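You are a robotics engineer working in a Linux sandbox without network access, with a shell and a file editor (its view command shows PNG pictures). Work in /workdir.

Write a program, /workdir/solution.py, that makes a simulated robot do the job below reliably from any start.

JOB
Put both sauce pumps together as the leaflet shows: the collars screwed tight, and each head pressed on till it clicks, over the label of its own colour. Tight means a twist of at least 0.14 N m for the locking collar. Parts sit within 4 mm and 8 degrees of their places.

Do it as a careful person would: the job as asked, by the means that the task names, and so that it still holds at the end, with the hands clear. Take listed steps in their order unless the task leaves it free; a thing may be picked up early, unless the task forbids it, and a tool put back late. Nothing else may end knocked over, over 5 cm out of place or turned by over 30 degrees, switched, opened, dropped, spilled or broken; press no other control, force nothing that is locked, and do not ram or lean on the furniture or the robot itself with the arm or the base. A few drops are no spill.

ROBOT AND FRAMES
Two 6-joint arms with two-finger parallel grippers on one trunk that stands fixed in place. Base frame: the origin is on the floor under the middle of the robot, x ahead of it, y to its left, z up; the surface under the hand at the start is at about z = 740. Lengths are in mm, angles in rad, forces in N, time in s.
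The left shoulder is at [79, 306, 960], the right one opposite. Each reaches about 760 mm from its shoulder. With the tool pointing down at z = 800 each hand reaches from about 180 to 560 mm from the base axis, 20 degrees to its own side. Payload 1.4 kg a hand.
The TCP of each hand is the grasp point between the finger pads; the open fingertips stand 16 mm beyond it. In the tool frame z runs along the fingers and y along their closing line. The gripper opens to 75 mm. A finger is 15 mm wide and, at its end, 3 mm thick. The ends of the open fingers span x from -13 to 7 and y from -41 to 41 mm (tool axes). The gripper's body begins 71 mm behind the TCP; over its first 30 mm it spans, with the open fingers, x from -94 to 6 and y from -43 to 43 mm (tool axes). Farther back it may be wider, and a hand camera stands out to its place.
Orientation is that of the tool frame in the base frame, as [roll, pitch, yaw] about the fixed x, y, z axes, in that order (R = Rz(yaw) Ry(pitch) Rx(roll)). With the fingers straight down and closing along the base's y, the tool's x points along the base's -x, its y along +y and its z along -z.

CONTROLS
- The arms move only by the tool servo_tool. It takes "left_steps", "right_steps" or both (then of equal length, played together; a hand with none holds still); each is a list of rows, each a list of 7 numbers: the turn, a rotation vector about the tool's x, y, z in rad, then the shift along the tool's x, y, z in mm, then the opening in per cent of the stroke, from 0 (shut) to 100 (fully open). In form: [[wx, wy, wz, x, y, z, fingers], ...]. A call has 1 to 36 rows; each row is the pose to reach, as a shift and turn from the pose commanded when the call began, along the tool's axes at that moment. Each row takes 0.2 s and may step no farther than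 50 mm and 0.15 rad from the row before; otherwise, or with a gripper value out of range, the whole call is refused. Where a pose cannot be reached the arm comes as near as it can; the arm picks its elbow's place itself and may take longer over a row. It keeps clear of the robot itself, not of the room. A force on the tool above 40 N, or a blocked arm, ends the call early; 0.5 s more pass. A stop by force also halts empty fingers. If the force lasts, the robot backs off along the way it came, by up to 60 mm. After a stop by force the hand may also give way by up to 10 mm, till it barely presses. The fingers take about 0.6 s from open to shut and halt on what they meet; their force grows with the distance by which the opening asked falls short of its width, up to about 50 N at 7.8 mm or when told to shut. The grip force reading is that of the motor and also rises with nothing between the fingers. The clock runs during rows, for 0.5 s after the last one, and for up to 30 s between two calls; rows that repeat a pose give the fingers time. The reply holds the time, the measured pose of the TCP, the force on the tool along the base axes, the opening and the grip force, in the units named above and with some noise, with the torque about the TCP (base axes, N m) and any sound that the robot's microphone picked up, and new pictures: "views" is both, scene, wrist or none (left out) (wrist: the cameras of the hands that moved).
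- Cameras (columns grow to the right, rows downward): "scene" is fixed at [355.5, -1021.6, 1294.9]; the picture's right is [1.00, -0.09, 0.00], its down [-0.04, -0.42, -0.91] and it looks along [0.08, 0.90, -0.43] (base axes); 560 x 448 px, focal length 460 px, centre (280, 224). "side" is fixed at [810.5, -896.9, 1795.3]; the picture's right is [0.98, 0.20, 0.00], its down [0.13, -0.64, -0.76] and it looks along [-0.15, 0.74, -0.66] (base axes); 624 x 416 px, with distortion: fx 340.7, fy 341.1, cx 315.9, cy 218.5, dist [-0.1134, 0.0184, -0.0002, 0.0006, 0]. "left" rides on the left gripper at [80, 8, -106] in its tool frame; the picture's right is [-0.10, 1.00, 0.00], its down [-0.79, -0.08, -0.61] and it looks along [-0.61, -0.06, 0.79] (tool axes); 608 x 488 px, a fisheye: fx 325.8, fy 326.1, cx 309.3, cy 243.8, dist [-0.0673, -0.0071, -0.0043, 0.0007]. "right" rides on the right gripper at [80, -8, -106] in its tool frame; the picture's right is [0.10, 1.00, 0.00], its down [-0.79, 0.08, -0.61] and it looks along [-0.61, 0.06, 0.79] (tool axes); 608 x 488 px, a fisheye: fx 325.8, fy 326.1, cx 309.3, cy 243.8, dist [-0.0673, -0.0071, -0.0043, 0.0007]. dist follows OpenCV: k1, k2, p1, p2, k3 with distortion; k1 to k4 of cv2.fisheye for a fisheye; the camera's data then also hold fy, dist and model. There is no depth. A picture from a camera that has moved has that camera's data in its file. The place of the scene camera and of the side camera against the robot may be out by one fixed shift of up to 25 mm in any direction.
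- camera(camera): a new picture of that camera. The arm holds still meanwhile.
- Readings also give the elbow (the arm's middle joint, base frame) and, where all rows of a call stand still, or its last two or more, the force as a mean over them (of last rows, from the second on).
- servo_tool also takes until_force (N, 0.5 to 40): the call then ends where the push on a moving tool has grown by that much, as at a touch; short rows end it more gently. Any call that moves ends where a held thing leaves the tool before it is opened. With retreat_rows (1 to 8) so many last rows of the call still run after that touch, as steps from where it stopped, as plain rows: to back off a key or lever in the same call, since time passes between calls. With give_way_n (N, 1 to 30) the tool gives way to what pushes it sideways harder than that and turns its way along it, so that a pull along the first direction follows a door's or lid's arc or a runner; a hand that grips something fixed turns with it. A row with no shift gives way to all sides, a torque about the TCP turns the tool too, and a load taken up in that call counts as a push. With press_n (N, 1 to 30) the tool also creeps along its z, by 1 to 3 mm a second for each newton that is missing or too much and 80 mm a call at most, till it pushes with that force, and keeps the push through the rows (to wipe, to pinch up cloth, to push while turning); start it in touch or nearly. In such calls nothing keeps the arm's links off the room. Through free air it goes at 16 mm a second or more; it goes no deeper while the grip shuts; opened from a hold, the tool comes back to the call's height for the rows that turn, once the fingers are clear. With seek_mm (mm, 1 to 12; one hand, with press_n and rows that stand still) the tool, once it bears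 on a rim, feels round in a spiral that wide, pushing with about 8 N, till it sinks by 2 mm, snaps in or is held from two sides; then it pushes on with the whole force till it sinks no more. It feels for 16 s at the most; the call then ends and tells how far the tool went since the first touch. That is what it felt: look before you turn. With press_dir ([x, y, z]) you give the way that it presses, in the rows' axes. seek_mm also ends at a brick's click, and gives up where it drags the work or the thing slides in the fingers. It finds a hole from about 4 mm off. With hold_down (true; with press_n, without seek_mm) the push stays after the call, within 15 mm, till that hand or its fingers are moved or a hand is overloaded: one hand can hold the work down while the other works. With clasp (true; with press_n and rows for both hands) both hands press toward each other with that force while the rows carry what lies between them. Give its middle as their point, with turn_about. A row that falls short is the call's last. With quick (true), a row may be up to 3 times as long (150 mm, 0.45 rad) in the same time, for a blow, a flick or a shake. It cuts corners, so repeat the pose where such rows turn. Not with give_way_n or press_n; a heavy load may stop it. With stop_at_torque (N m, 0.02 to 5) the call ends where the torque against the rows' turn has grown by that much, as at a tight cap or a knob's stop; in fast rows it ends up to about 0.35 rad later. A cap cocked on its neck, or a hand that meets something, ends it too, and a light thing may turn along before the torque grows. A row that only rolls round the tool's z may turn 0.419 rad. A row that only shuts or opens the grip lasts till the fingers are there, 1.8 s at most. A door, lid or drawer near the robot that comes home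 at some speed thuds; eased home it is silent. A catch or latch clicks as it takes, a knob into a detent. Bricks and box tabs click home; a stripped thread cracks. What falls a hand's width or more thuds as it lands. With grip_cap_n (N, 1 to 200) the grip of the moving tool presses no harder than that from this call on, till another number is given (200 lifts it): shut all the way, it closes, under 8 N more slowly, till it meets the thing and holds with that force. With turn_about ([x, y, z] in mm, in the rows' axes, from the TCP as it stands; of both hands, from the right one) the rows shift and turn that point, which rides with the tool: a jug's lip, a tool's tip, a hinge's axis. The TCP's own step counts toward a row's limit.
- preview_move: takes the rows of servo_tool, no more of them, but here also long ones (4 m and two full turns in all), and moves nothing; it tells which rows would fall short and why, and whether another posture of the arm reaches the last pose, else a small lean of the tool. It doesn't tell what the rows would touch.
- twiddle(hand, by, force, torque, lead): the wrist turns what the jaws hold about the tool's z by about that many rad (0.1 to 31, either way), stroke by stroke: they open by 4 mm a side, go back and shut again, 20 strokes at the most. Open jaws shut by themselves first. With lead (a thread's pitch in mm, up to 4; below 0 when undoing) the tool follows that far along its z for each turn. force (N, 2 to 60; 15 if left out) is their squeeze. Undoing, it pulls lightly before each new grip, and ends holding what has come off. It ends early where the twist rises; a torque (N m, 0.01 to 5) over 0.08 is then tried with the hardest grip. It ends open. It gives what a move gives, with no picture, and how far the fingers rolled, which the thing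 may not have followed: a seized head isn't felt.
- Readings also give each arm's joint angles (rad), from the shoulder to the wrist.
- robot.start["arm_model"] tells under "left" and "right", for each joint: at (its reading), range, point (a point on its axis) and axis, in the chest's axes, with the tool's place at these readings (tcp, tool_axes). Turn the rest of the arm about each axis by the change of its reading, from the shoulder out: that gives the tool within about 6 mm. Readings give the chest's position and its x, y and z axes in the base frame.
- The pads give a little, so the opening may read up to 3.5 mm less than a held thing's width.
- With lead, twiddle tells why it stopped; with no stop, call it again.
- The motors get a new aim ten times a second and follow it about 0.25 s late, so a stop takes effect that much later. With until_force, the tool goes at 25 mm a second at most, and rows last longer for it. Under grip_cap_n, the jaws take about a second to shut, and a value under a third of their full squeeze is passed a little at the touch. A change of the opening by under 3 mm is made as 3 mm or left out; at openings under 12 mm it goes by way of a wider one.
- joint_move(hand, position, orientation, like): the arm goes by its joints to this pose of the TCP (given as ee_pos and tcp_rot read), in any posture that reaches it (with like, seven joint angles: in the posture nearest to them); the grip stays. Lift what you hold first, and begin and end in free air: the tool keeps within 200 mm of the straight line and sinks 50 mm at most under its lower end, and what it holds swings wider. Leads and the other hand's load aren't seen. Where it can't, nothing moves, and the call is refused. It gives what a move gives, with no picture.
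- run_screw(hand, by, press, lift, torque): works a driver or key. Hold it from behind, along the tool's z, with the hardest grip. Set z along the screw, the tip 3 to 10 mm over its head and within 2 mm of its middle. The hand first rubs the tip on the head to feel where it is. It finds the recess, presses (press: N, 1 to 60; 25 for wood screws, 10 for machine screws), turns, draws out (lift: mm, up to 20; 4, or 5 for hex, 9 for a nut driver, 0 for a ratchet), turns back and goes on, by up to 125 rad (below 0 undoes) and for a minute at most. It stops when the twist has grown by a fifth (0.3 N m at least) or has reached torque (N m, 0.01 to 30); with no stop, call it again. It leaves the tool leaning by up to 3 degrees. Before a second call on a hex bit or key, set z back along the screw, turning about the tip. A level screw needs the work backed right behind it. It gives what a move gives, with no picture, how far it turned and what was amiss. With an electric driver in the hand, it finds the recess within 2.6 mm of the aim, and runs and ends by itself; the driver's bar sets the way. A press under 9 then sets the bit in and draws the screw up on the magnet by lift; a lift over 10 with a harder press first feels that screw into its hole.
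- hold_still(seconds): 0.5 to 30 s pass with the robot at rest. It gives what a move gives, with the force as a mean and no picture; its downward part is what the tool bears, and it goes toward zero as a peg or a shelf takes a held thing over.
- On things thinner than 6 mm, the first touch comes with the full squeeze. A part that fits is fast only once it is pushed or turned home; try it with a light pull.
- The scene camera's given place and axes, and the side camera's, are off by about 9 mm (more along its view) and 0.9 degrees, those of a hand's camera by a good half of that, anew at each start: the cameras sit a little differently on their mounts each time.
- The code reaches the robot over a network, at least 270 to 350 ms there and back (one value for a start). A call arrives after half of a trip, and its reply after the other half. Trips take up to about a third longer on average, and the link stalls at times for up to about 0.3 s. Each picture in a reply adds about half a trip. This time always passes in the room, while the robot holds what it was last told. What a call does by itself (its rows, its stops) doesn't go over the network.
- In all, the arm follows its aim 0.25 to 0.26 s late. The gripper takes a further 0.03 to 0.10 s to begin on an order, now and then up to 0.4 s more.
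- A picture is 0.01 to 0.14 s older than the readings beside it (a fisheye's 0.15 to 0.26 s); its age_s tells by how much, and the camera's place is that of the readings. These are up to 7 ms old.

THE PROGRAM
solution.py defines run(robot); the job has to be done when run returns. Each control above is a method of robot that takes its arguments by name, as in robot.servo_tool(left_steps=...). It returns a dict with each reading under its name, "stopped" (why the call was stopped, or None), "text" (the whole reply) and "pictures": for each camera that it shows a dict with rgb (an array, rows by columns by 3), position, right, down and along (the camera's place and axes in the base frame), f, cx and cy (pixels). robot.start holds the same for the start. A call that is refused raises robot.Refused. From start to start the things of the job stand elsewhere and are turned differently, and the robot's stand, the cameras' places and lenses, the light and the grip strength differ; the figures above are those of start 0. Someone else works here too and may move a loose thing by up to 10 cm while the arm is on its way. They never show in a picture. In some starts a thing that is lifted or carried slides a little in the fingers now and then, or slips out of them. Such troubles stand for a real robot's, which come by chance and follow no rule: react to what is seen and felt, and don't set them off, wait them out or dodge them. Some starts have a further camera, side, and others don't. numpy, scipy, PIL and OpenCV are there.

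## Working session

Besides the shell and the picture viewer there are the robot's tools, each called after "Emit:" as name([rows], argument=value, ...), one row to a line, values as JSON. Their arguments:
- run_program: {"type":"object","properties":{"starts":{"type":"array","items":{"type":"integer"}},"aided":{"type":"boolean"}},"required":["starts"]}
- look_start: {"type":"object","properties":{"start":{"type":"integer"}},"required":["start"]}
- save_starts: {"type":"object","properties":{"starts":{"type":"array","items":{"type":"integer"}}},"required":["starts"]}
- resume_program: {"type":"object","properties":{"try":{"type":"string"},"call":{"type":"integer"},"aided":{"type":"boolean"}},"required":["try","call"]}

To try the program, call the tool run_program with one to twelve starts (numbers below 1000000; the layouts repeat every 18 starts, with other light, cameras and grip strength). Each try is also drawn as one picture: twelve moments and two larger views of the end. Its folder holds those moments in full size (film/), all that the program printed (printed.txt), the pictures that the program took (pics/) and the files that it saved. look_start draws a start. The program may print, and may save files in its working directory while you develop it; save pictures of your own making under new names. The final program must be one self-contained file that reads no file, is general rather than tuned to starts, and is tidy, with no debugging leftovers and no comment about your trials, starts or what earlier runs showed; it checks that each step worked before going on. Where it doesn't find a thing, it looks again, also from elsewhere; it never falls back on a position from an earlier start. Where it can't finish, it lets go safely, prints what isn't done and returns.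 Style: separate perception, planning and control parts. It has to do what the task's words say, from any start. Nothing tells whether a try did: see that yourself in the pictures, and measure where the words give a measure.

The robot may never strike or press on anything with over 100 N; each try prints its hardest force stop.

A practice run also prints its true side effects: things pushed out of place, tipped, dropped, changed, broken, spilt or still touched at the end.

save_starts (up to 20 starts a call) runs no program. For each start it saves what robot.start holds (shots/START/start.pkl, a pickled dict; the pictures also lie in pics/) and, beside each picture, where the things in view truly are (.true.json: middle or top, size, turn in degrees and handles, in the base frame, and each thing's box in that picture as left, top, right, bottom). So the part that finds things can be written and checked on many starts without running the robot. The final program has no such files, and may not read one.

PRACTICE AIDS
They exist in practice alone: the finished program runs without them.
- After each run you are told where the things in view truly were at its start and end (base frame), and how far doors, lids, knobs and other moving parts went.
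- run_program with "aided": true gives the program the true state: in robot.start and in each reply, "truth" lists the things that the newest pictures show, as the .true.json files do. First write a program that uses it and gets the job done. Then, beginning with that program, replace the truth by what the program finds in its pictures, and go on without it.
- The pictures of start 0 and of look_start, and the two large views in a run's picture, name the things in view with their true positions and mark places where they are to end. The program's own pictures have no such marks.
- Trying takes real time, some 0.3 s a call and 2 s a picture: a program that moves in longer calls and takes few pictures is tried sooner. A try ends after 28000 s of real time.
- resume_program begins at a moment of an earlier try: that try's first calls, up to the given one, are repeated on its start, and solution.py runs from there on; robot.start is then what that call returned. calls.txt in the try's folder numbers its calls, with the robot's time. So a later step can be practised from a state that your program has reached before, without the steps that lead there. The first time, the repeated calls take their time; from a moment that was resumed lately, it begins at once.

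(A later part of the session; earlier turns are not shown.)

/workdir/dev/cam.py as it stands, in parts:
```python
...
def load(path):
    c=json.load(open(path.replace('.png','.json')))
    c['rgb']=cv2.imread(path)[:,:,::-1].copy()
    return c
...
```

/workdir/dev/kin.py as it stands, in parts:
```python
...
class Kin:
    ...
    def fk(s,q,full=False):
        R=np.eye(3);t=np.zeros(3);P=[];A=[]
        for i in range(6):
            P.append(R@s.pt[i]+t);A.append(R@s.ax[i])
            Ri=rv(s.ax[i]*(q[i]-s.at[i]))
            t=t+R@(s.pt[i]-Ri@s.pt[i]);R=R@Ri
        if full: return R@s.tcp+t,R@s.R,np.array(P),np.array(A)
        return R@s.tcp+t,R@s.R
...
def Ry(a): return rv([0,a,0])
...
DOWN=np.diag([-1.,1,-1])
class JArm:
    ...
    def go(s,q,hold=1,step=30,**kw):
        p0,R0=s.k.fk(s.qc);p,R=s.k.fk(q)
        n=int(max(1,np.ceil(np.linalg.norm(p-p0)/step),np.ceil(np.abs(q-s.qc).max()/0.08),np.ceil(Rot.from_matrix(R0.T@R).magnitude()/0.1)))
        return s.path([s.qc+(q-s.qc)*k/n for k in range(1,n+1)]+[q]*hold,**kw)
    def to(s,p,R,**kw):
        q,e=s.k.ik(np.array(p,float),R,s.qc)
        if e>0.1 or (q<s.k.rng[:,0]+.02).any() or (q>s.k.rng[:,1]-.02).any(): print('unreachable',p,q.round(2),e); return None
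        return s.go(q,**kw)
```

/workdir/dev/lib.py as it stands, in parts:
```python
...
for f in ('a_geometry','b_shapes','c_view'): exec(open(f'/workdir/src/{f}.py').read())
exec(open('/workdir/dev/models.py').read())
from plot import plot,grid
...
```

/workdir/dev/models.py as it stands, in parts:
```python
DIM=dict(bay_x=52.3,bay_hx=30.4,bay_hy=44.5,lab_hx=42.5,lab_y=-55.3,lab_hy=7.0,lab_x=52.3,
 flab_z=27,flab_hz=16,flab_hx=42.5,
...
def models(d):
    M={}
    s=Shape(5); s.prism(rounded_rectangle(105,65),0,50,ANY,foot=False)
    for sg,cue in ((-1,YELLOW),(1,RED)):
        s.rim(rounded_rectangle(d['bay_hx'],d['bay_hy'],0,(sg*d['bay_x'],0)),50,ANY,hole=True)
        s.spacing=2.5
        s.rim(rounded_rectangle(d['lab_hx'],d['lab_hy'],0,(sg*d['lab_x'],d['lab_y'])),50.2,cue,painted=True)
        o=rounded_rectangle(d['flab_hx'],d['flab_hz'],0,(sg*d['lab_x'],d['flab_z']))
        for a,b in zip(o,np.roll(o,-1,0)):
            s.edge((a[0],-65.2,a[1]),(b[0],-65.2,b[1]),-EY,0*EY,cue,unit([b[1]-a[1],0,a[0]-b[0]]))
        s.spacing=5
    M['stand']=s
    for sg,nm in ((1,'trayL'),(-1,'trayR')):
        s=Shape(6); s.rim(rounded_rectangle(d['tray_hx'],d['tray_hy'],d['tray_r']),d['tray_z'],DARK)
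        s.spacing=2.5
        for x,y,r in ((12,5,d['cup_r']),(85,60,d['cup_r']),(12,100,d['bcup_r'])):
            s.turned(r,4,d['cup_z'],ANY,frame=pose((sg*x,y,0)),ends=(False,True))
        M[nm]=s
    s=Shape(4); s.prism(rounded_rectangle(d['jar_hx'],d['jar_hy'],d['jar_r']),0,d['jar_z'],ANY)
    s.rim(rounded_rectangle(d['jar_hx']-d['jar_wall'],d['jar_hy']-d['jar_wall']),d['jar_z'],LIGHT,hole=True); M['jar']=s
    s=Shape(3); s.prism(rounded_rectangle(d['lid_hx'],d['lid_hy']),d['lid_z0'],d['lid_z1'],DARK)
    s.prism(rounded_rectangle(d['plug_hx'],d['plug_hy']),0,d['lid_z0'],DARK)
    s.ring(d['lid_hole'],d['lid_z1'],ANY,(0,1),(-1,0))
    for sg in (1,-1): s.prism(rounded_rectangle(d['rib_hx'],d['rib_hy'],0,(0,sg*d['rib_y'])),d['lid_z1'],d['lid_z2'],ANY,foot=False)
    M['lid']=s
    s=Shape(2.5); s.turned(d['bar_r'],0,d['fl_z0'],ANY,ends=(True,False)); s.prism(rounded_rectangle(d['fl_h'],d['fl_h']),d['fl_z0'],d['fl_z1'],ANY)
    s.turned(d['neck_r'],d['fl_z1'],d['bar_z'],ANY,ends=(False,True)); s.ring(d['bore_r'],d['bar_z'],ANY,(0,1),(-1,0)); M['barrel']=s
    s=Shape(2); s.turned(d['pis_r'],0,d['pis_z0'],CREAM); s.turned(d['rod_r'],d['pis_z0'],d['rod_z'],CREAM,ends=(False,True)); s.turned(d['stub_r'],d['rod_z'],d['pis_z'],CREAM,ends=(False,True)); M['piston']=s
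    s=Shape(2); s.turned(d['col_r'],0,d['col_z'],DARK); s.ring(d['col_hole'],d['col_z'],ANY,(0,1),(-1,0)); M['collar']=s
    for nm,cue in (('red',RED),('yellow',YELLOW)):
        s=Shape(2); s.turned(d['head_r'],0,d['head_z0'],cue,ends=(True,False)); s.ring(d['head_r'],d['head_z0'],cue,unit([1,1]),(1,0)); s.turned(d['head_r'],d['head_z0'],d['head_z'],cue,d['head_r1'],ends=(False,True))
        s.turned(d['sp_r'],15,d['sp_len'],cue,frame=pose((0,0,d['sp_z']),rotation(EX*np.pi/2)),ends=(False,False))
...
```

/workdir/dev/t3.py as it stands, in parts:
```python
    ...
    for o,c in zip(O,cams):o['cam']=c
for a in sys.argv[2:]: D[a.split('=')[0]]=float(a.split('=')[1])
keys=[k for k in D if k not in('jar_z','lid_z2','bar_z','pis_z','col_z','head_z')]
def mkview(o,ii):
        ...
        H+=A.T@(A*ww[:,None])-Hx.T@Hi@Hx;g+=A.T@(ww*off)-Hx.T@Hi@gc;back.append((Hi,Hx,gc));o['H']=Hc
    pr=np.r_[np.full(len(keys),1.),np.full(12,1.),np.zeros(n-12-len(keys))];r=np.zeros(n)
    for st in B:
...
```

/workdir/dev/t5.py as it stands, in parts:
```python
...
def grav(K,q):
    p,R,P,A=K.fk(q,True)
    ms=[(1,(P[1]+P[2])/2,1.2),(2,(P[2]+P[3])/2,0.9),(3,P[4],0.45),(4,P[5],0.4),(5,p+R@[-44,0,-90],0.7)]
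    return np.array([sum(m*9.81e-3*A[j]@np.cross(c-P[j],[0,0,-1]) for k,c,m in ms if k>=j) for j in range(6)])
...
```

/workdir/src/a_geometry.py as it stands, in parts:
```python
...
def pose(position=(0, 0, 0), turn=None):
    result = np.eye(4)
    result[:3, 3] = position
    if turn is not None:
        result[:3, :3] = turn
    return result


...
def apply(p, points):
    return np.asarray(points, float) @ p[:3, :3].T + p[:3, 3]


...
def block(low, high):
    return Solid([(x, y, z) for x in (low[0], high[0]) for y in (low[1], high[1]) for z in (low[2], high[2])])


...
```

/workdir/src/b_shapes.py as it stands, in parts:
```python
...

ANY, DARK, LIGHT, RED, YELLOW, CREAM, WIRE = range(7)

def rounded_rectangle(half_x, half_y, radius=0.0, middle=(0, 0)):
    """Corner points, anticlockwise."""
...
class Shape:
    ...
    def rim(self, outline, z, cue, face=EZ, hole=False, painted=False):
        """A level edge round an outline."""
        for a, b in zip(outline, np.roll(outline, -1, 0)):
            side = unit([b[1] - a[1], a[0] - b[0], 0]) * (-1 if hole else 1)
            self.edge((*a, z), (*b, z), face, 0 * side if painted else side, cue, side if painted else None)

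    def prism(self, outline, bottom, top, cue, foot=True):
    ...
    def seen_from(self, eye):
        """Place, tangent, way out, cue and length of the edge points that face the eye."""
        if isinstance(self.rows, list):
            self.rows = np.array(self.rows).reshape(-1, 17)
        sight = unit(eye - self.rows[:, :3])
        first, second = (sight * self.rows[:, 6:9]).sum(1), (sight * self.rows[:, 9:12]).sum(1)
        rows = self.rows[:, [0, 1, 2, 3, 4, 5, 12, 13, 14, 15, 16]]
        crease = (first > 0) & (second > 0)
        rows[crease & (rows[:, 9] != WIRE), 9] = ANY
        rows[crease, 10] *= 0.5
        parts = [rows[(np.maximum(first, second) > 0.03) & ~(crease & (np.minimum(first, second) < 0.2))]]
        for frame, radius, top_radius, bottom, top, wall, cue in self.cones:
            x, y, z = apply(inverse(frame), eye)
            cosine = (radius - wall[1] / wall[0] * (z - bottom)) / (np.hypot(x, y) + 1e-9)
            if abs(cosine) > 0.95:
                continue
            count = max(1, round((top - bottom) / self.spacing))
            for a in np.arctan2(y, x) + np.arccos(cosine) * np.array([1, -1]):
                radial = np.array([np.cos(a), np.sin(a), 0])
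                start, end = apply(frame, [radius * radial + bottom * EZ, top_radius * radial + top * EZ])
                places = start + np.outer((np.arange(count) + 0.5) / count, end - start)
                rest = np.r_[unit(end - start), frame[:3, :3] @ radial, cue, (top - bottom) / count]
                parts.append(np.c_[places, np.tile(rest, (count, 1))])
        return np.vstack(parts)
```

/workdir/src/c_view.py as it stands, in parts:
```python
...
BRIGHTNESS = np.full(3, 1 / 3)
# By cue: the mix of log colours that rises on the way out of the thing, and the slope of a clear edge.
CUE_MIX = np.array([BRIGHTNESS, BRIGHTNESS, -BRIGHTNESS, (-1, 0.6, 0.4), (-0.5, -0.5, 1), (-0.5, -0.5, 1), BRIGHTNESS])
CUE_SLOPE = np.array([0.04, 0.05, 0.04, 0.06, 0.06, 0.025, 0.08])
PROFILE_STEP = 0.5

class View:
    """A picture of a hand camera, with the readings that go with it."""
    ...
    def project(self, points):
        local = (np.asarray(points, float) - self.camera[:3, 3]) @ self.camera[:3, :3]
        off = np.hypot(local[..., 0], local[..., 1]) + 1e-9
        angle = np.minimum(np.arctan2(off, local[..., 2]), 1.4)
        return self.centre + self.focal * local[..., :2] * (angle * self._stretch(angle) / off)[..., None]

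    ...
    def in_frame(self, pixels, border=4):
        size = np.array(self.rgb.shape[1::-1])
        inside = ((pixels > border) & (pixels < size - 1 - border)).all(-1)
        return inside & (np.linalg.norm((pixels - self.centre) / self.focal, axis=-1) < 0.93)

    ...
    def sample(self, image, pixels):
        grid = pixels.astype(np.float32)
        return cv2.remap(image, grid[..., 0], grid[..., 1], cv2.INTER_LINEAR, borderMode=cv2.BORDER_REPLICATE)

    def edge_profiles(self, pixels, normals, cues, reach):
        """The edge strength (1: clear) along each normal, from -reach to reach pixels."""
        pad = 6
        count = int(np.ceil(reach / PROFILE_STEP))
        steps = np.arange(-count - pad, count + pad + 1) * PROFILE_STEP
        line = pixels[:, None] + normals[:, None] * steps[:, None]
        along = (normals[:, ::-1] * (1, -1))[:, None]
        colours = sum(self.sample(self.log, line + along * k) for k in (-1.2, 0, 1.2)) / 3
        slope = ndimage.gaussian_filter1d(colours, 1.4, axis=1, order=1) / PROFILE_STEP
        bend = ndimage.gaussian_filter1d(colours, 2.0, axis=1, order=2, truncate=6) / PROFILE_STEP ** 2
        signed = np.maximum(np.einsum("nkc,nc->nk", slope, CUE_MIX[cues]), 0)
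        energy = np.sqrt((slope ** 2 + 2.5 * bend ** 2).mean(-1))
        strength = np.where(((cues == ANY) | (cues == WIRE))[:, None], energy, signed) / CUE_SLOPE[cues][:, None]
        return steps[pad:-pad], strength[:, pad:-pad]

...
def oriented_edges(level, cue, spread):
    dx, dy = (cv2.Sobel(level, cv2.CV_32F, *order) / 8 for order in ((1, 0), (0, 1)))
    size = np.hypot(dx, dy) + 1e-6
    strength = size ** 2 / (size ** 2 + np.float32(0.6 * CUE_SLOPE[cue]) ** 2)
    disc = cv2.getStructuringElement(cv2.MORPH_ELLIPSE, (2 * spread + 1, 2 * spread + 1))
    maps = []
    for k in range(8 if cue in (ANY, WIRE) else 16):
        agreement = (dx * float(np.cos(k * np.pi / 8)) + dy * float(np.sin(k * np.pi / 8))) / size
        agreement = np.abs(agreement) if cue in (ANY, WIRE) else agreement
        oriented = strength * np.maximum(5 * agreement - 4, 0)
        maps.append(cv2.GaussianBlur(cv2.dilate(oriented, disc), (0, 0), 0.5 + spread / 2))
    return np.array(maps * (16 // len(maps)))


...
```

```bash
cd /workdir; python3 - <<'E'
import re
s=open('src/b_shapes.py').read()
s=s.replace("ANY, DARK, LIGHT, RED, YELLOW, CREAM, WIRE = range(7)","ANY, DARK, LIGHT, RED, YELLOW, CREAM, SEAM, WIRE = range(8)")
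s=s.replace("rows[crease & (rows[:, 9] != WIRE), 9] = ANY","rows[crease & (rows[:, 9] < SEAM), 9] = ANY")
open('src/b_shapes.py','w').write(s)
s=open('src/c_view.py').read()
s=s.replace("(-0.5, -0.5, 1), (-0.5, -0.5, 1), BRIGHTNESS])","(-0.5, -0.5, 1), (-0.5, -0.5, 1),\n                    BRIGHTNESS, BRIGHTNESS])").replace("0.06, 0.025, 0.08])","0.06, 0.025, 0.04, 0.08])")
s=s.replace("""        energy = np.sqrt((slope ** 2 + 2.5 * bend ** 2).mean(-1))
        strength = np.where(((cues == ANY) | (cues == WIRE))[:, None], energy, signed) / CUE_SLOPE[cues][:, None]""","""        unsigned = np.sqrt((slope ** 2 + 2.5 * (cues >= SEAM)[:, None, None] * bend ** 2).mean(-1))
        strength = np.where(np.isin(cues, UNSIGNED)[:, None], unsigned, signed) / CUE_SLOPE[cues][:, None]""")
s=s.replace("cue in (ANY, WIRE)","cue in UNSIGNED").replace("PROFILE_STEP = 0.5","UNSIGNED = (ANY, SEAM, WIRE)\nPROFILE_STEP = 0.5")
open('src/c_view.py','w').write(s)
s=open('dev/models.py').read()
s=s.replace("0,50,ANY,foot=False","0,50,SEAM,foot=False").replace("50,ANY,hole=True","50,SEAM,hole=True")
s=s.replace("s.rim(rounded_rectangle(d['tray_hx'],d['tray_hy'],d['tray_r']),d['tray_z'],DARK)","s.prism(rounded_rectangle(d['tray_hx'],d['tray_hy'],d['tray_r']),d['tray_z0'],d['tray_z'],DARK); s.solids=[block((-130,-160,0),(130,160,4))]")
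s=s.replace("ANY,frame=pose((sg*x,y,0)),ends=(False,True))","ANY,frame=pose((sg*x,y,0)),ends=(True,True))")
s=s.replace("DIM=dict(","DIM=dict(tray_z0=1,")
s=s.replace("d['lid_z2'],ANY,foot=False)","d['lid_z2'],ANY,foot=True)")
open('dev/models.py','w').write(s)
s=open('dev/t3.py').read()
s=s.replace("'jar_z','lid_z2','bar_z'","'jar_z','bar_z'").replace("np.full(12,1.)","np.full(12,1e6)").replace("for a in sys.argv[2:]:","intr*=0\nfor a in sys.argv[2:]:")
open('dev/t3.py','w').write(s)
E
export OMP_NUM_THREADS=1 OPENBLAS_NUM_THREADS=1; python3 dev/t3.py 8 lid_z2=18.5 rib_y=22 tray_hx=131.5 tray_hy=161.5 tray_z=10 jar_hx=29 jar_hy=43 jar_wall=2.5 jar_r=2 cup_r=14 cup_z=16 bcup_r=17.5 | tail -3; python3 dev/t4.py
cat > dev/t7.py <<'E'
exec(open('/workdir/dev/lib.py').read())
O=pickle.load(open('dev/views0.pkl','rb'))+pickle.load(open('dev/views1.pkl','rb'))
cams,B,D,intr=pickle.load(open('dev/ba.pkl','rb'))
out=[]
for st in (0,4,15):
 for n,p in B[st]:
  if n!='spring':continue
  A,Z=np.meshgrid(np.radians(np.arange(0,360,2)),np.arange(64,-2,-0.25));P=apply(p,np.stack([8*np.cos(A),8*np.sin(A),Z],-1));acc=0;W=1e-6
  for o,c in zip(O,cams):
    d=np.linalg.norm(c[:3,3]-p[:3,3])
    if o['st']!=st or d>330: continue
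    v=View(o['pic'],o['side'],0,0);v.camera=c;uv=v.project(P)
    if not v.in_frame(uv).all() or uv[...,1].max()>260: continue
    g=v.log.mean(-1);e=np.abs(cv2.GaussianBlur(g,(0,0),.7)-cv2.medianBlur(cv2.normalize(g,None,0,255,32).astype(np.uint8),9)/255*(g.max()-g.min())-g.min()).astype(np.float32)
    w=d**-3.;acc=acc+w*np.sqrt(v.sample(e,uv));W+=w if W>1e-6 else w-1e-6+1e-12
  if np.ndim(acc): out.append(cv2.resize(cv2.normalize(acc,None,0,255,32).astype(np.uint8),None,fx=1.6,fy=1.6))
cv2.imwrite('v/b.png',np.hstack(out))
E
python3 dev/t7.py
```

```text
6 50242 0.03 [ 0. -0. -0.  0.  0.  0. -0.  0.  0. -0.  0.  0.]
7 50255 0.02 [ 0. -0. -0.  0.  0.  0. -0.  0.  0. -0.  0.  0.]
{'tray_z0': 0.63, 'bay_x': 52.26, 'bay_hx': 30.58, 'bay_hy': 44.63, 'lab_hx': 41.94, 'lab_y': -55.4, 'lab_hy': 6.75, 'lab_x': 52.29, 'flab_z': 27.4, 'flab_hz': 15.76, 'flab_hx': 41.83, 'tray_hx': 130.48, 'tray_hy': 161.93, 'tray_r': 15.44, 'tray_z': 12.15, 'cup_r': 13.99, 'cup_z': 15.7, 'bcup_r': 17.69, 'jar_hx': 28.72, 'jar_hy': 42.6, 'jar_r': 2.52, 'jar_wall': 2.63, 'jar_z': 105.0, 'lid_hx': 28.83, 'lid_hy': 42.91, 'lid_z0': 5.79, 'lid_z1': 13.3, 'lid_z2': 17.24, 'lid_hole': 13.55, 'rib_y': 22.1, 'rib_hy': 2.43, 'rib_hx': 15.77, 'plug_hx': 26.18, 'plug_hy': 39.99, 'bar_r': 12.86, 'fl_z0': 80.37, 'fl_z1': 87.68, 'fl_h': 18.0, 'neck_r': 13.04, 'bore_r': 10.68, 'bar_z': 110.0, 'pis_r': 10.06, 'pis_z0': 20.11, 'rod_r': 6.31, 'rod_z': 76.45, 'stub_r': 4.92, 'pis_z': 88.0, 'col_r': 18.91, 'col_z': 16.0, 'col_hole': 6.5, 'head_r': 14.78, 'head_z0': 23.62, 'head_z': 28.0, 'head_r1': 10.91, 'sp_z': 19.3, 'sp_r': 3.84, 'sp_len': 49.74, 'sp_tip': 55.49, 'sp_tipz': 9.75, 'spr_r': 7.45, 'spr_z0': 1.0, 'spr_z1': 58.24}
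```

View /workdir/v/b.png

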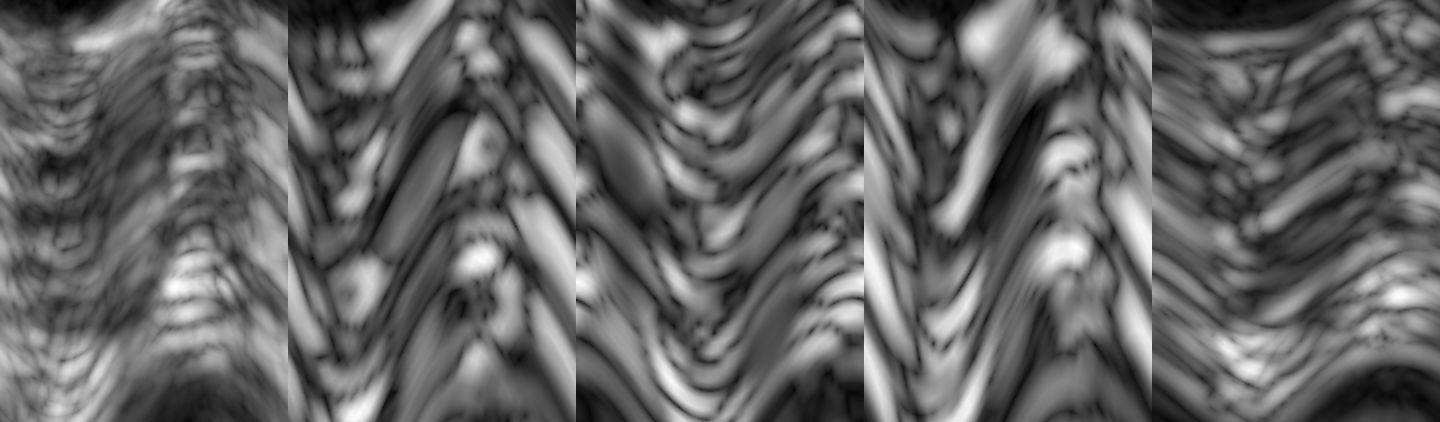

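```bash
cd /workdir; cat > dev/t8.py <<'E'
exec(open('/workdir/dev/lib.py').read())
exec(open('dev/t5.py').read().split('def grav')[1].split('for st in')[0].join(['def grav','']))
np.set_printoptions(precision=3)
for side in ('left','right'):
  d0=pickle.load(open(f'shots/0/start.pkl','rb'));K=Kin(d0['arm_model'][side])
  L=[l for st in (0,5) for l in pickle.load(open(f'runs/006_start{st}/log.pkl','rb'))[side]]+[l for st in (0,4,15) for l,p in pickle.load(open(f'runs/008_start{st}/log.pkl','rb'))[side]]
  T=[];E=[];G=[]
  for l in L:
    p,R,P,A=K.fk(l['qm'],True);J=np.r_[np.cross(A,p-P).T/1000,A.T];T.append(J.T@np.r_[l['f'],l['m']]);E.append(l['qc']-l['qm']);G.append(grav(K,l['qm']))
  T,E,G=map(np.array,(T,E,G))
  for j in range(6):
    X=np.c_[E[:,j],G[:,j],np.ones(len(E))];c=np.linalg.lstsq(X,T[:,j],rcond=None)[0]
    m=np.abs(E[:,j])>0.5*np.median(np.abs(E[:,j]));m[:152]=False;s=np.sign(E[m,j]);X2=np.c_[s,s*np.abs(G[m,j]),G[m,j],np.ones(m.sum())];c2=np.linalg.lstsq(X2,E[m,j]*1000,rcond=None)[0]
    print(side,j,c,np.std(T[:,j]-X@c).round(3),'| lag',c2,np.std(E[m,j]*1000-X2@c2).round(1),'G',G[:,j].min().round(1),G[:,j].max().round(1))
E
python3 dev/t8.py
cat dev/kin.py > solution.py; cat >> solution.py <<'E'
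import pickle
def run(robot):
    logs={}
    for side,sg in (('left',1),('right',-1)):
        a=JArm(robot,side); pics=[]
        a.to([330,300*sg,950],DOWN)
        a.to([330,170*sg,900],Ry(0.3)@DOWN)
        for g in (100,60,30,0,100):
            a.grip=g; a.go(a.qc,hold=5,views='wrist'); pics.append((a.last[side+'_grip_width'],a.log[-1],a.last['pictures'][side]))
        a.to([380,300*sg,950],Ry(-0.3)@DOWN); n=len(a.log)
        q0=a.qc.copy()
        for k in range(40): a.go(q0+0.05+k*0.0015,hold=0)
        logs[side]=(pics,a.log[n:])
    r=a.r.servo_tool(right_steps=[[0,0,0,-45*k,0,0,100] for k in range(1,9)]); print(r['text'])
    r=a.r.servo_tool(right_steps=[[0,0,0,45*k,0,0,100] for k in range(1,5)]); print(r['right_ee_pos'])
    pickle.dump(logs,open('log.pkl','wb'))
E
```

```text
left 0 [-11.215   0.     -0.008] 0.211 | lag [7.915 0.    0.    0.228] 2.3 G 0.0 0.0
left 1 [ 1.755  0.039 -0.242] 0.337 | lag [ 8.87   1.887 -0.263 -1.095] 3.4 G 2.3 10.1
left 2 [-32.446  -0.146   0.776] 0.356 | lag [10.211  1.822  0.83  -7.685] 3.7 G 4.5 6.0
left 3 [ 7.496 -0.188  0.137] 0.426 | lag [19.878  0.021 -3.456  1.337] 4.0 G -0.1 1.1
left 4 [ 0.216 -0.032  0.01 ] 0.106 | lag [16.514  9.037  1.067 -0.099] 3.4 G -0.4 0.5
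left 5 [ -3.106 -63.129  -0.007] 0.065 | lag [   13.762 10340.988 -2224.041     0.107] 3.1 G -0.0 0.0
right 0 [-12.204   0.     -0.012] 0.183 | lag [6.709 0.    0.    0.439] 2.1 G 0.0 0.0
right 1 [-0.153  0.056 -0.353] 0.33 | lag [ 8.268  1.977 -0.29  -0.782] 3.9 G 1.6 11.0
right 2 [-29.631  -0.073   0.391] 0.364 | lag [  3.313   3.059   1.869 -13.672] 4.5 G 4.7 6.0
right 3 [ 6.752 -0.152  0.095] 0.403 | lag [18.414  1.511 -3.691  1.62 ] 3.7 G -0.1 1.2
right 4 [ 0.481 -0.045  0.015] 0.099 | lag [19.471  2.022 -1.182  0.075] 2.8 G -0.3 0.4
right 5 [-2.272  3.095 -0.005] 0.06 | lag [   14.653 -1337.625  3343.557     0.793] 3.4 G -0.0 0.0
```

Emit:
run_program(starts=[1,3,7,10], aided=true)

```text
start 1: the program ran to its end; ended at 124 s after 98 calls; force stops 0; side effects: none; picture: runs/009_start1/film.png
truly, at the start (base frame, mm): sauce pump stand middle [428.0, 91.0, 765.0], turned -24.0 degrees; sauce jar middle [564.0, 483.0, 796.0], turned -93.0 degrees; jar lid middle [414.0, 490.0, 754.0], turned -93.0 degrees; pump barrel middle [575.0, 400.0, 799.0], turned -93.0 degrees; pump spring middle [531.0, 329.0, 774.0], turned -93.0 degrees; pump piston middle [480.0, 405.0, 788.0], turned -93.0 degrees; sauce jar middle [532.0, -351.0, 796.0], turned -93.0 degrees; jar lid middle [382.0, -344.0, 754.0], turned -93.0 degrees; pump barrel middle [517.0, -266.0, 799.0], turned -170.0 degrees; pump spring middle [514.0, -195.0, 774.0], turned -93.0 degrees; pump piston middle [456.0, -265.0, 788.0], turned -93.0 degrees; locking collar middle [441.0, 338.0, 752.0], turned -3.0 degrees; yellow pump head middle [423.0, -419.0, 754.0], turned 137.0 degrees; locking collar middle [424.0, -195.0, 752.0], turned -3.0 degrees; red pump head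 middle [367.0, 392.0, 758.0], turned -93.0 degrees; left sauce pump tray middle [475.0, 417.0, 749.0], turned -93.0 degrees
truly, at the end (base frame, mm): sauce pump stand middle [428.0, 91.0, 765.0], turned -24.0 degrees; sauce jar middle [564.0, 483.0, 796.0], turned -93.0 degrees; jar lid middle [414.0, 490.0, 754.0], turned -93.0 degrees; pump barrel middle [575.0, 400.0, 799.0], turned -93.0 degrees; pump spring middle [531.0, 329.0, 774.0], turned -93.0 degrees; pump piston middle [480.0, 405.0, 788.0], turned -93.0 degrees; sauce jar middle [532.0, -351.0, 796.0], turned -93.0 degrees; jar lid middle [382.0, -344.0, 754.0], turned -93.0 degrees; pump barrel middle [517.0, -266.0, 799.0], turned -170.0 degrees; pump spring middle [514.0, -195.0, 774.0], turned -93.0 degrees; pump piston middle [456.0, -265.0, 788.0], turned -93.0 degrees; locking collar middle [441.0, 338.0, 752.0], turned -3.0 degrees; yellow pump head middle [423.0, -419.0, 754.0], turned 137.0 degrees; locking collar middle [424.0, -195.0, 752.0], turned -3.0 degrees; red pump head middle [367.0, 392.0, 758.0], turned -93.0 degrees; right sauce pump tray middle [450.0, -277.0, 749.0], turned -93.0 degrees
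time: 122.5
left_ee_pos: [321.8, 284.1, 898.3]
left_tcp_rot: [3.046, 0.01, 3.138]
left_ft_force: [-0.4, 0.1, 0.6]
left_moment: [0.0, -0.02, 0.01]
left_grip_width: 74.8
left_grasp_force: 0.0
left_joint angles: [0.105, 0.18, 0.0, 1.962, 1.002, 1.667, 0.101]
left_elbow: [126.7, 292.9, 1219.9]
right_ee_pos: [521.9, -278.8, 904.5]
right_tcp_rot: [-3.056, 0.052, 3.138]
right_ft_force: [-3.7, 0.0, 0.2]
right_moment: [0.04, -0.04, -0.06]
right_grip_width: 74.8
right_grasp_force: 0.0
right_joint angles: [0.072, 1.049, 0.0, 0.545, 1.503, 1.662, 0.075]
right_elbow: [308.0, -282.1, 1092.1]
right hand out of reach, approached as far as the arm can: row 5 (row 5: joint 4 at its end (1 is at the shoulder); short by 30.0 mm and 0.0 rad)
right joints allow a turn about the tool's z of: [1.92, -2.094]
chest position: [-0.1, -0.0, 960.0]
chest axes: [[1.0, 0.0, 0.0], [0.0, 1.0, 0.0], [0.0, 0.0, 1.0]]
[324.8, -284.4, 890.4]

start 3: the program ran to its end; ended at 132 s after 98 calls; force stops 0; side effects: none; picture: runs/009_start3/film.png
truly, at the start (base frame, mm): sauce pump stand middle [473.0, 201.0, 765.0], turned -114.0 degrees; sauce jar middle [566.0, 638.0, 796.0], turned -95.0 degrees; jar lid middle [416.0, 651.0, 754.0], turned -95.0 degrees; pump barrel middle [574.0, 555.0, 799.0], turned -95.0 degrees; pump spring middle [528.0, 486.0, 774.0], turned -95.0 degrees; pump piston middle [479.0, 564.0, 788.0], turned -95.0 degrees; sauce jar middle [544.0, -171.0, 796.0], turned -122.0 degrees; jar lid middle [424.0, -188.0, 754.0], turned 68.0 degrees; pump barrel middle [489.0, -294.0, 795.0], turned -146.0 degrees; pump spring middle [513.0, -40.0, 774.0], turned -90.0 degrees; pump piston middle [458.0, -113.0, 788.0], turned -90.0 degrees; locking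 collar middle [439.0, 499.0, 752.0], turned -5.0 degrees; yellow pump head middle [340.0, -66.0, 758.0], turned 129.0 degrees; locking collar middle [423.0, -45.0, 752.0], turned 0.0 degrees; red pump head middle [366.0, 555.0, 758.0], turned -95.0 degrees; red staff t-shirt middle [488.0, -437.0, 784.0], its own corners (two of the hem, then the upper outer ends) [[479.0, -343.0, 744.0], [507.0, -447.0, 742.0], [358.0, -356.0, 752.0], [547.0, -367.0, 741.0]], the middle of its top edge [455.0, -548.0, 745.0], 12% lying open
truly, at the end (base frame, mm): sauce pump stand middle [473.0, 201.0, 765.0], turned -114.0 degrees; sauce jar middle [566.0, 638.0, 796.0], turned -95.0 degrees; jar lid middle [416.0, 651.0, 754.0], turned -95.0 degrees; pump barrel middle [574.0, 555.0, 799.0], turned -95.0 degrees; pump spring middle [528.0, 486.0, 774.0], turned -95.0 degrees; pump piston middle [479.0, 564.0, 788.0], turned -95.0 degrees; sauce jar middle [544.0, -171.0, 796.0], turned -122.0 degrees; jar lid middle [424.0, -188.0, 754.0], turned 68.0 degrees; pump barrel middle [489.0, -294.0, 795.0], turned -146.0 degrees; pump spring middle [513.0, -40.0, 774.0], turned -90.0 degrees; pump piston middle [458.0, -113.0, 788.0], turned -90.0 degrees; locking collar middle [439.0, 499.0, 752.0], turned -5.0 degrees; yellow pump head middle [340.0, -66.0, 758.0], turned 129.0 degrees; locking collar middle [423.0, -45.0, 752.0], turned 0.0 degrees; red pump head middle [366.0, 555.0, 758.0], turned -95.0 degrees; red staff t-shirt middle [488.0, -437.0, 784.0], its own corners (two of the hem, then the upper outer ends) [[479.0, -343.0, 744.0], [507.0, -447.0, 742.0], [358.0, -356.0, 752.0], [547.0, -367.0, 741.0]], the middle of its top edge [455.0, -548.0, 745.0], 12% lying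 open
time: 129.7
left_ee_pos: [322.3, 282.9, 898.9]
left_tcp_rot: [3.051, 0.012, 3.136]
left_ft_force: [-0.2, 1.0, 0.5]
left_moment: [-0.04, -0.03, -0.01]
left_grip_width: 75.0
left_grasp_force: 0.1
left_joint angles: [0.105, 0.178, 0.0, 1.958, 1.002, 1.662, 0.099]
left_elbow: [127.0, 292.9, 1220.0]
right_ee_pos: [520.1, -279.2, 897.1]
right_tcp_rot: [-3.049, 0.037, 3.14]
right_ft_force: [-5.2, -0.2, -1.9]
right_moment: [0.06, -0.06, 0.0]
right_grip_width: 74.8
right_grasp_force: 0.0
right_joint angles: [0.072, 1.051, 0.0, 0.572, 1.489, 1.665, 0.073]
right_elbow: [309.1, -281.9, 1091.2]
right hand out of reach, approached as far as the arm can: row 5 (row 5: joint 4 at its end (1 is at the shoulder); short by 30.0 mm and 0.0 rad)
right joints allow a turn about the tool's z of: [1.92, -2.094]
chest position: [0.1, 0.2, 960.1]
chest axes: [[1.0, 0.0, 0.0], [0.0, 1.0, 0.0], [0.0, 0.0, 1.0]]
head pan, tilt: [0.194, 0.976]
[323.8, -287.1, 895.8]

start 7: the program ran to its end; ended at 130 s after 98 calls; force stops 0; side effects: none; picture: runs/009_start7/film.png
truly, at the start (base frame, mm): sauce pump stand middle [298.0, 181.0, 765.0], turned 157.0 degrees; sauce jar middle [434.0, 619.0, 796.0], turned -91.0 degrees; jar lid middle [284.0, 621.0, 754.0], turned -91.0 degrees; pump barrel middle [448.0, 537.0, 799.0], turned -91.0 degrees; pump spring middle [407.0, 464.0, 774.0], turned -91.0 degrees; pump piston middle [353.0, 538.0, 788.0], turned -91.0 degrees; sauce jar middle [438.0, -195.0, 796.0], turned -90.0 degrees; jar lid middle [322.0, -208.0, 754.0], turned 67.0 degrees; pump barrel middle [415.0, -282.0, 795.0], turned -46.0 degrees; pump spring middle [413.0, -40.0, 774.0], turned -90.0 degrees; pump piston middle [358.0, -113.0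, 788.0], turned -90.0 degrees; locking collar middle [317.0, 470.0, 752.0], turned -1.0 degrees; yellow pump head middle [258.0, -103.0, 758.0], turned 149.0 degrees; locking collar middle [323.0, -45.0, 752.0], turned 0.0 degrees; red pump head middle [240.0, 521.0, 758.0], turned -91.0 degrees; left sauce pump tray middle [348.0, 550.0, 749.0], turned -91.0 degrees
truly, at the end (base frame, mm): sauce pump stand middle [298.0, 181.0, 765.0], turned 157.0 degrees; sauce jar middle [434.0, 619.0, 796.0], turned -91.0 degrees; jar lid middle [284.0, 621.0, 754.0], turned -91.0 degrees; pump barrel middle [448.0, 537.0, 799.0], turned -91.0 degrees; pump spring middle [407.0, 464.0, 774.0], turned -91.0 degrees; pump piston middle [353.0, 538.0, 788.0], turned -91.0 degrees; sauce jar middle [438.0, -195.0, 796.0], turned -90.0 degrees; jar lid middle [322.0, -208.0, 754.0], turned 67.0 degrees; pump barrel middle [415.0, -282.0, 795.0], turned -46.0 degrees; pump spring middle [413.0, -40.0, 774.0], turned -90.0 degrees; pump piston middle [358.0, -113.0, 788.0], turned -90.0 degrees; locking collar middle [317.0, 470.0, 752.0], turned -1.0 degrees; yellow pump head middle [258.0, -103.0, 758.0], turned 149.0 degrees; locking collar middle [323.0, -45.0, 752.0], turned 0.0 degrees; red pump head middle [240.0, 521.0, 758.0], turned -91.0 degrees; red staff t-shirt middle [388.0, -437.0, 784.0], its own corners (two of the hem, then the upper outer ends) [[379.0, -343.0, 744.0], [407.0, -447.0, 742.0], [258.0, -356.0, 752.0], [447.0, -367.0, 741.0]], the middle of its top edge [355.0, -548.0, 745.0], 12% lying open
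time: 127.7
left_ee_pos: [321.5, 284.4, 898.7]
left_tcp_rot: [3.047, 0.012, 3.135]
left_ft_force: [-0.4, 0.3, -0.3]
left_moment: [-0.04, -0.01, -0.03]
left_grip_width: 74.5
left_grasp_force: 0.1
left_joint angles: [0.105, 0.175, 0.0, 1.963, 1.0, 1.667, 0.098]
left_elbow: [125.9, 293.1, 1219.9]
right_ee_pos: [519.8, -277.2, 897.5]
right_tcp_rot: [-3.049, 0.039, 3.131]
right_ft_force: [-6.2, -0.3, -0.9]
right_moment: [0.0, -0.01, -0.04]
right_grip_width: 75.0
right_grasp_force: 0.0
right_joint angles: [0.077, 1.049, 0.0, 0.576, 1.487, 1.667, 0.086]
right_elbow: [307.9, -280.8, 1091.9]
right hand out of reach, approached as far as the arm can: row 5 (row 5: joint 4 at its end (1 is at the shoulder); short by 30.0 mm and 0.0 rad)
right joints allow a turn about the tool's z of: [1.92, -2.094]
chest position: [-0.1, 0.1, 960.1]
chest axes: [[1.0, 0.0, 0.0], [0.0, 1.0, 0.0], [0.0, 0.0, 1.0]]
[324.6, -287.3, 895.1]

start 10: the program ran to its end; ended at 124 s after 98 calls; force stops 0; side effects: none; picture: runs/009_start10/film.png
truly, at the start (base frame, mm): sauce pump stand middle [471.0, 129.0, 765.0], turned 38.0 degrees; sauce jar middle [589.0, 493.0, 796.0], turned -94.0 degrees; jar lid middle [440.0, 504.0, 754.0], turned -94.0 degrees; pump barrel middle [598.0, 410.0, 799.0], turned -94.0 degrees; pump spring middle [553.0, 340.0, 774.0], turned -94.0 degrees; pump piston middle [503.0, 417.0, 788.0], turned -94.0 degrees; sauce jar middle [556.0, -306.0, 796.0], turned 76.0 degrees; jar lid middle [382.0, -291.0, 754.0], turned -173.0 degrees; pump barrel middle [583.0, -385.0, 795.0], turned 180.0 degrees; pump spring middle [563.0, -140.0, 774.0], turned -90.0 degrees; pump piston middle [508.0, -213.0, 788.0], turned -90.0 degrees;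 locking collar middle [463.0, 352.0, 752.0], turned -4.0 degrees; yellow pump head middle [396.0, -195.0, 758.0], turned -90.0 degrees; locking collar middle [473.0, -145.0, 752.0], turned 0.0 degrees; red pump head middle [390.0, 408.0, 758.0], turned -94.0 degrees; left sauce pump tray middle [499.0, 430.0, 749.0], turned -94.0 degrees
truly, at the end (base frame, mm): sauce pump stand middle [471.0, 129.0, 765.0], turned 38.0 degrees; sauce jar middle [589.0, 493.0, 796.0], turned -94.0 degrees; jar lid middle [440.0, 504.0, 754.0], turned -94.0 degrees; pump barrel middle [598.0, 410.0, 799.0], turned -94.0 degrees; pump spring middle [553.0, 340.0, 774.0], turned -94.0 degrees; pump piston middle [503.0, 417.0, 788.0], turned -94.0 degrees; sauce jar middle [610.0, -313.0, 796.0], turned 76.0 degrees; jar lid middle [382.0, -291.0, 754.0], turned -173.0 degrees; pump barrel middle [583.0, -385.0, 795.0], turned 180.0 degrees; pump spring middle [563.0, -140.0, 774.0], turned -90.0 degrees; pump piston middle [508.0, -213.0, 788.0], turned -90.0 degrees; locking collar middle [463.0, 352.0, 752.0], turned -4.0 degrees; yellow pump head middle [396.0, -195.0, 758.0], turned -90.0 degrees; locking collar middle [473.0, -145.0, 752.0], turned 0.0 degrees; red pump head middle [390.0, 408.0, 758.0], turned -94.0 degrees; right sauce pump tray middle [503.0, -225.0, 749.0], turned -90.0 degrees
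time: 122.3
left_ee_pos: [321.1, 283.5, 897.8]
left_tcp_rot: [3.049, 0.009, 3.135]
left_ft_force: [0.0, -1.2, 0.7]
left_moment: [-0.02, -0.01, 0.02]
left_grip_width: 75.1
left_grasp_force: 0.1
left_joint angles: [0.106, 0.178, 0.0, 1.963, 1.0, 1.663, 0.099]
left_elbow: [127.1, 293.1, 1220.0]
right_ee_pos: [520.2, -281.3, 896.7]
right_tcp_rot: [-3.049, 0.035, 3.14]
right_ft_force: [-5.3, -0.1, 0.0]
right_moment: [0.02, -0.04, -0.01]
right_grip_width: 75.1
right_grasp_force: 0.0
right_joint angles: [0.068, 1.054, 0.0, 0.565, 1.491, 1.665, 0.07]
right_elbow: [309.0, -282.9, 1090.0]
right hand out of reach, approached as far as the arm can: row 5 (row 5: joint 4 at its end (1 is at the shoulder); short by 29.0 mm and 0.0 rad)
right joints allow a turn about the tool's z of: [1.92, -2.094]
chest position: [-0.0, 0.2, 959.9]
chest axes: [[1.0, 0.0, 0.0], [0.0, 1.0, 0.0], [0.0, 0.0, 1.0]]
[327.1, -285.2, 893.3]
```

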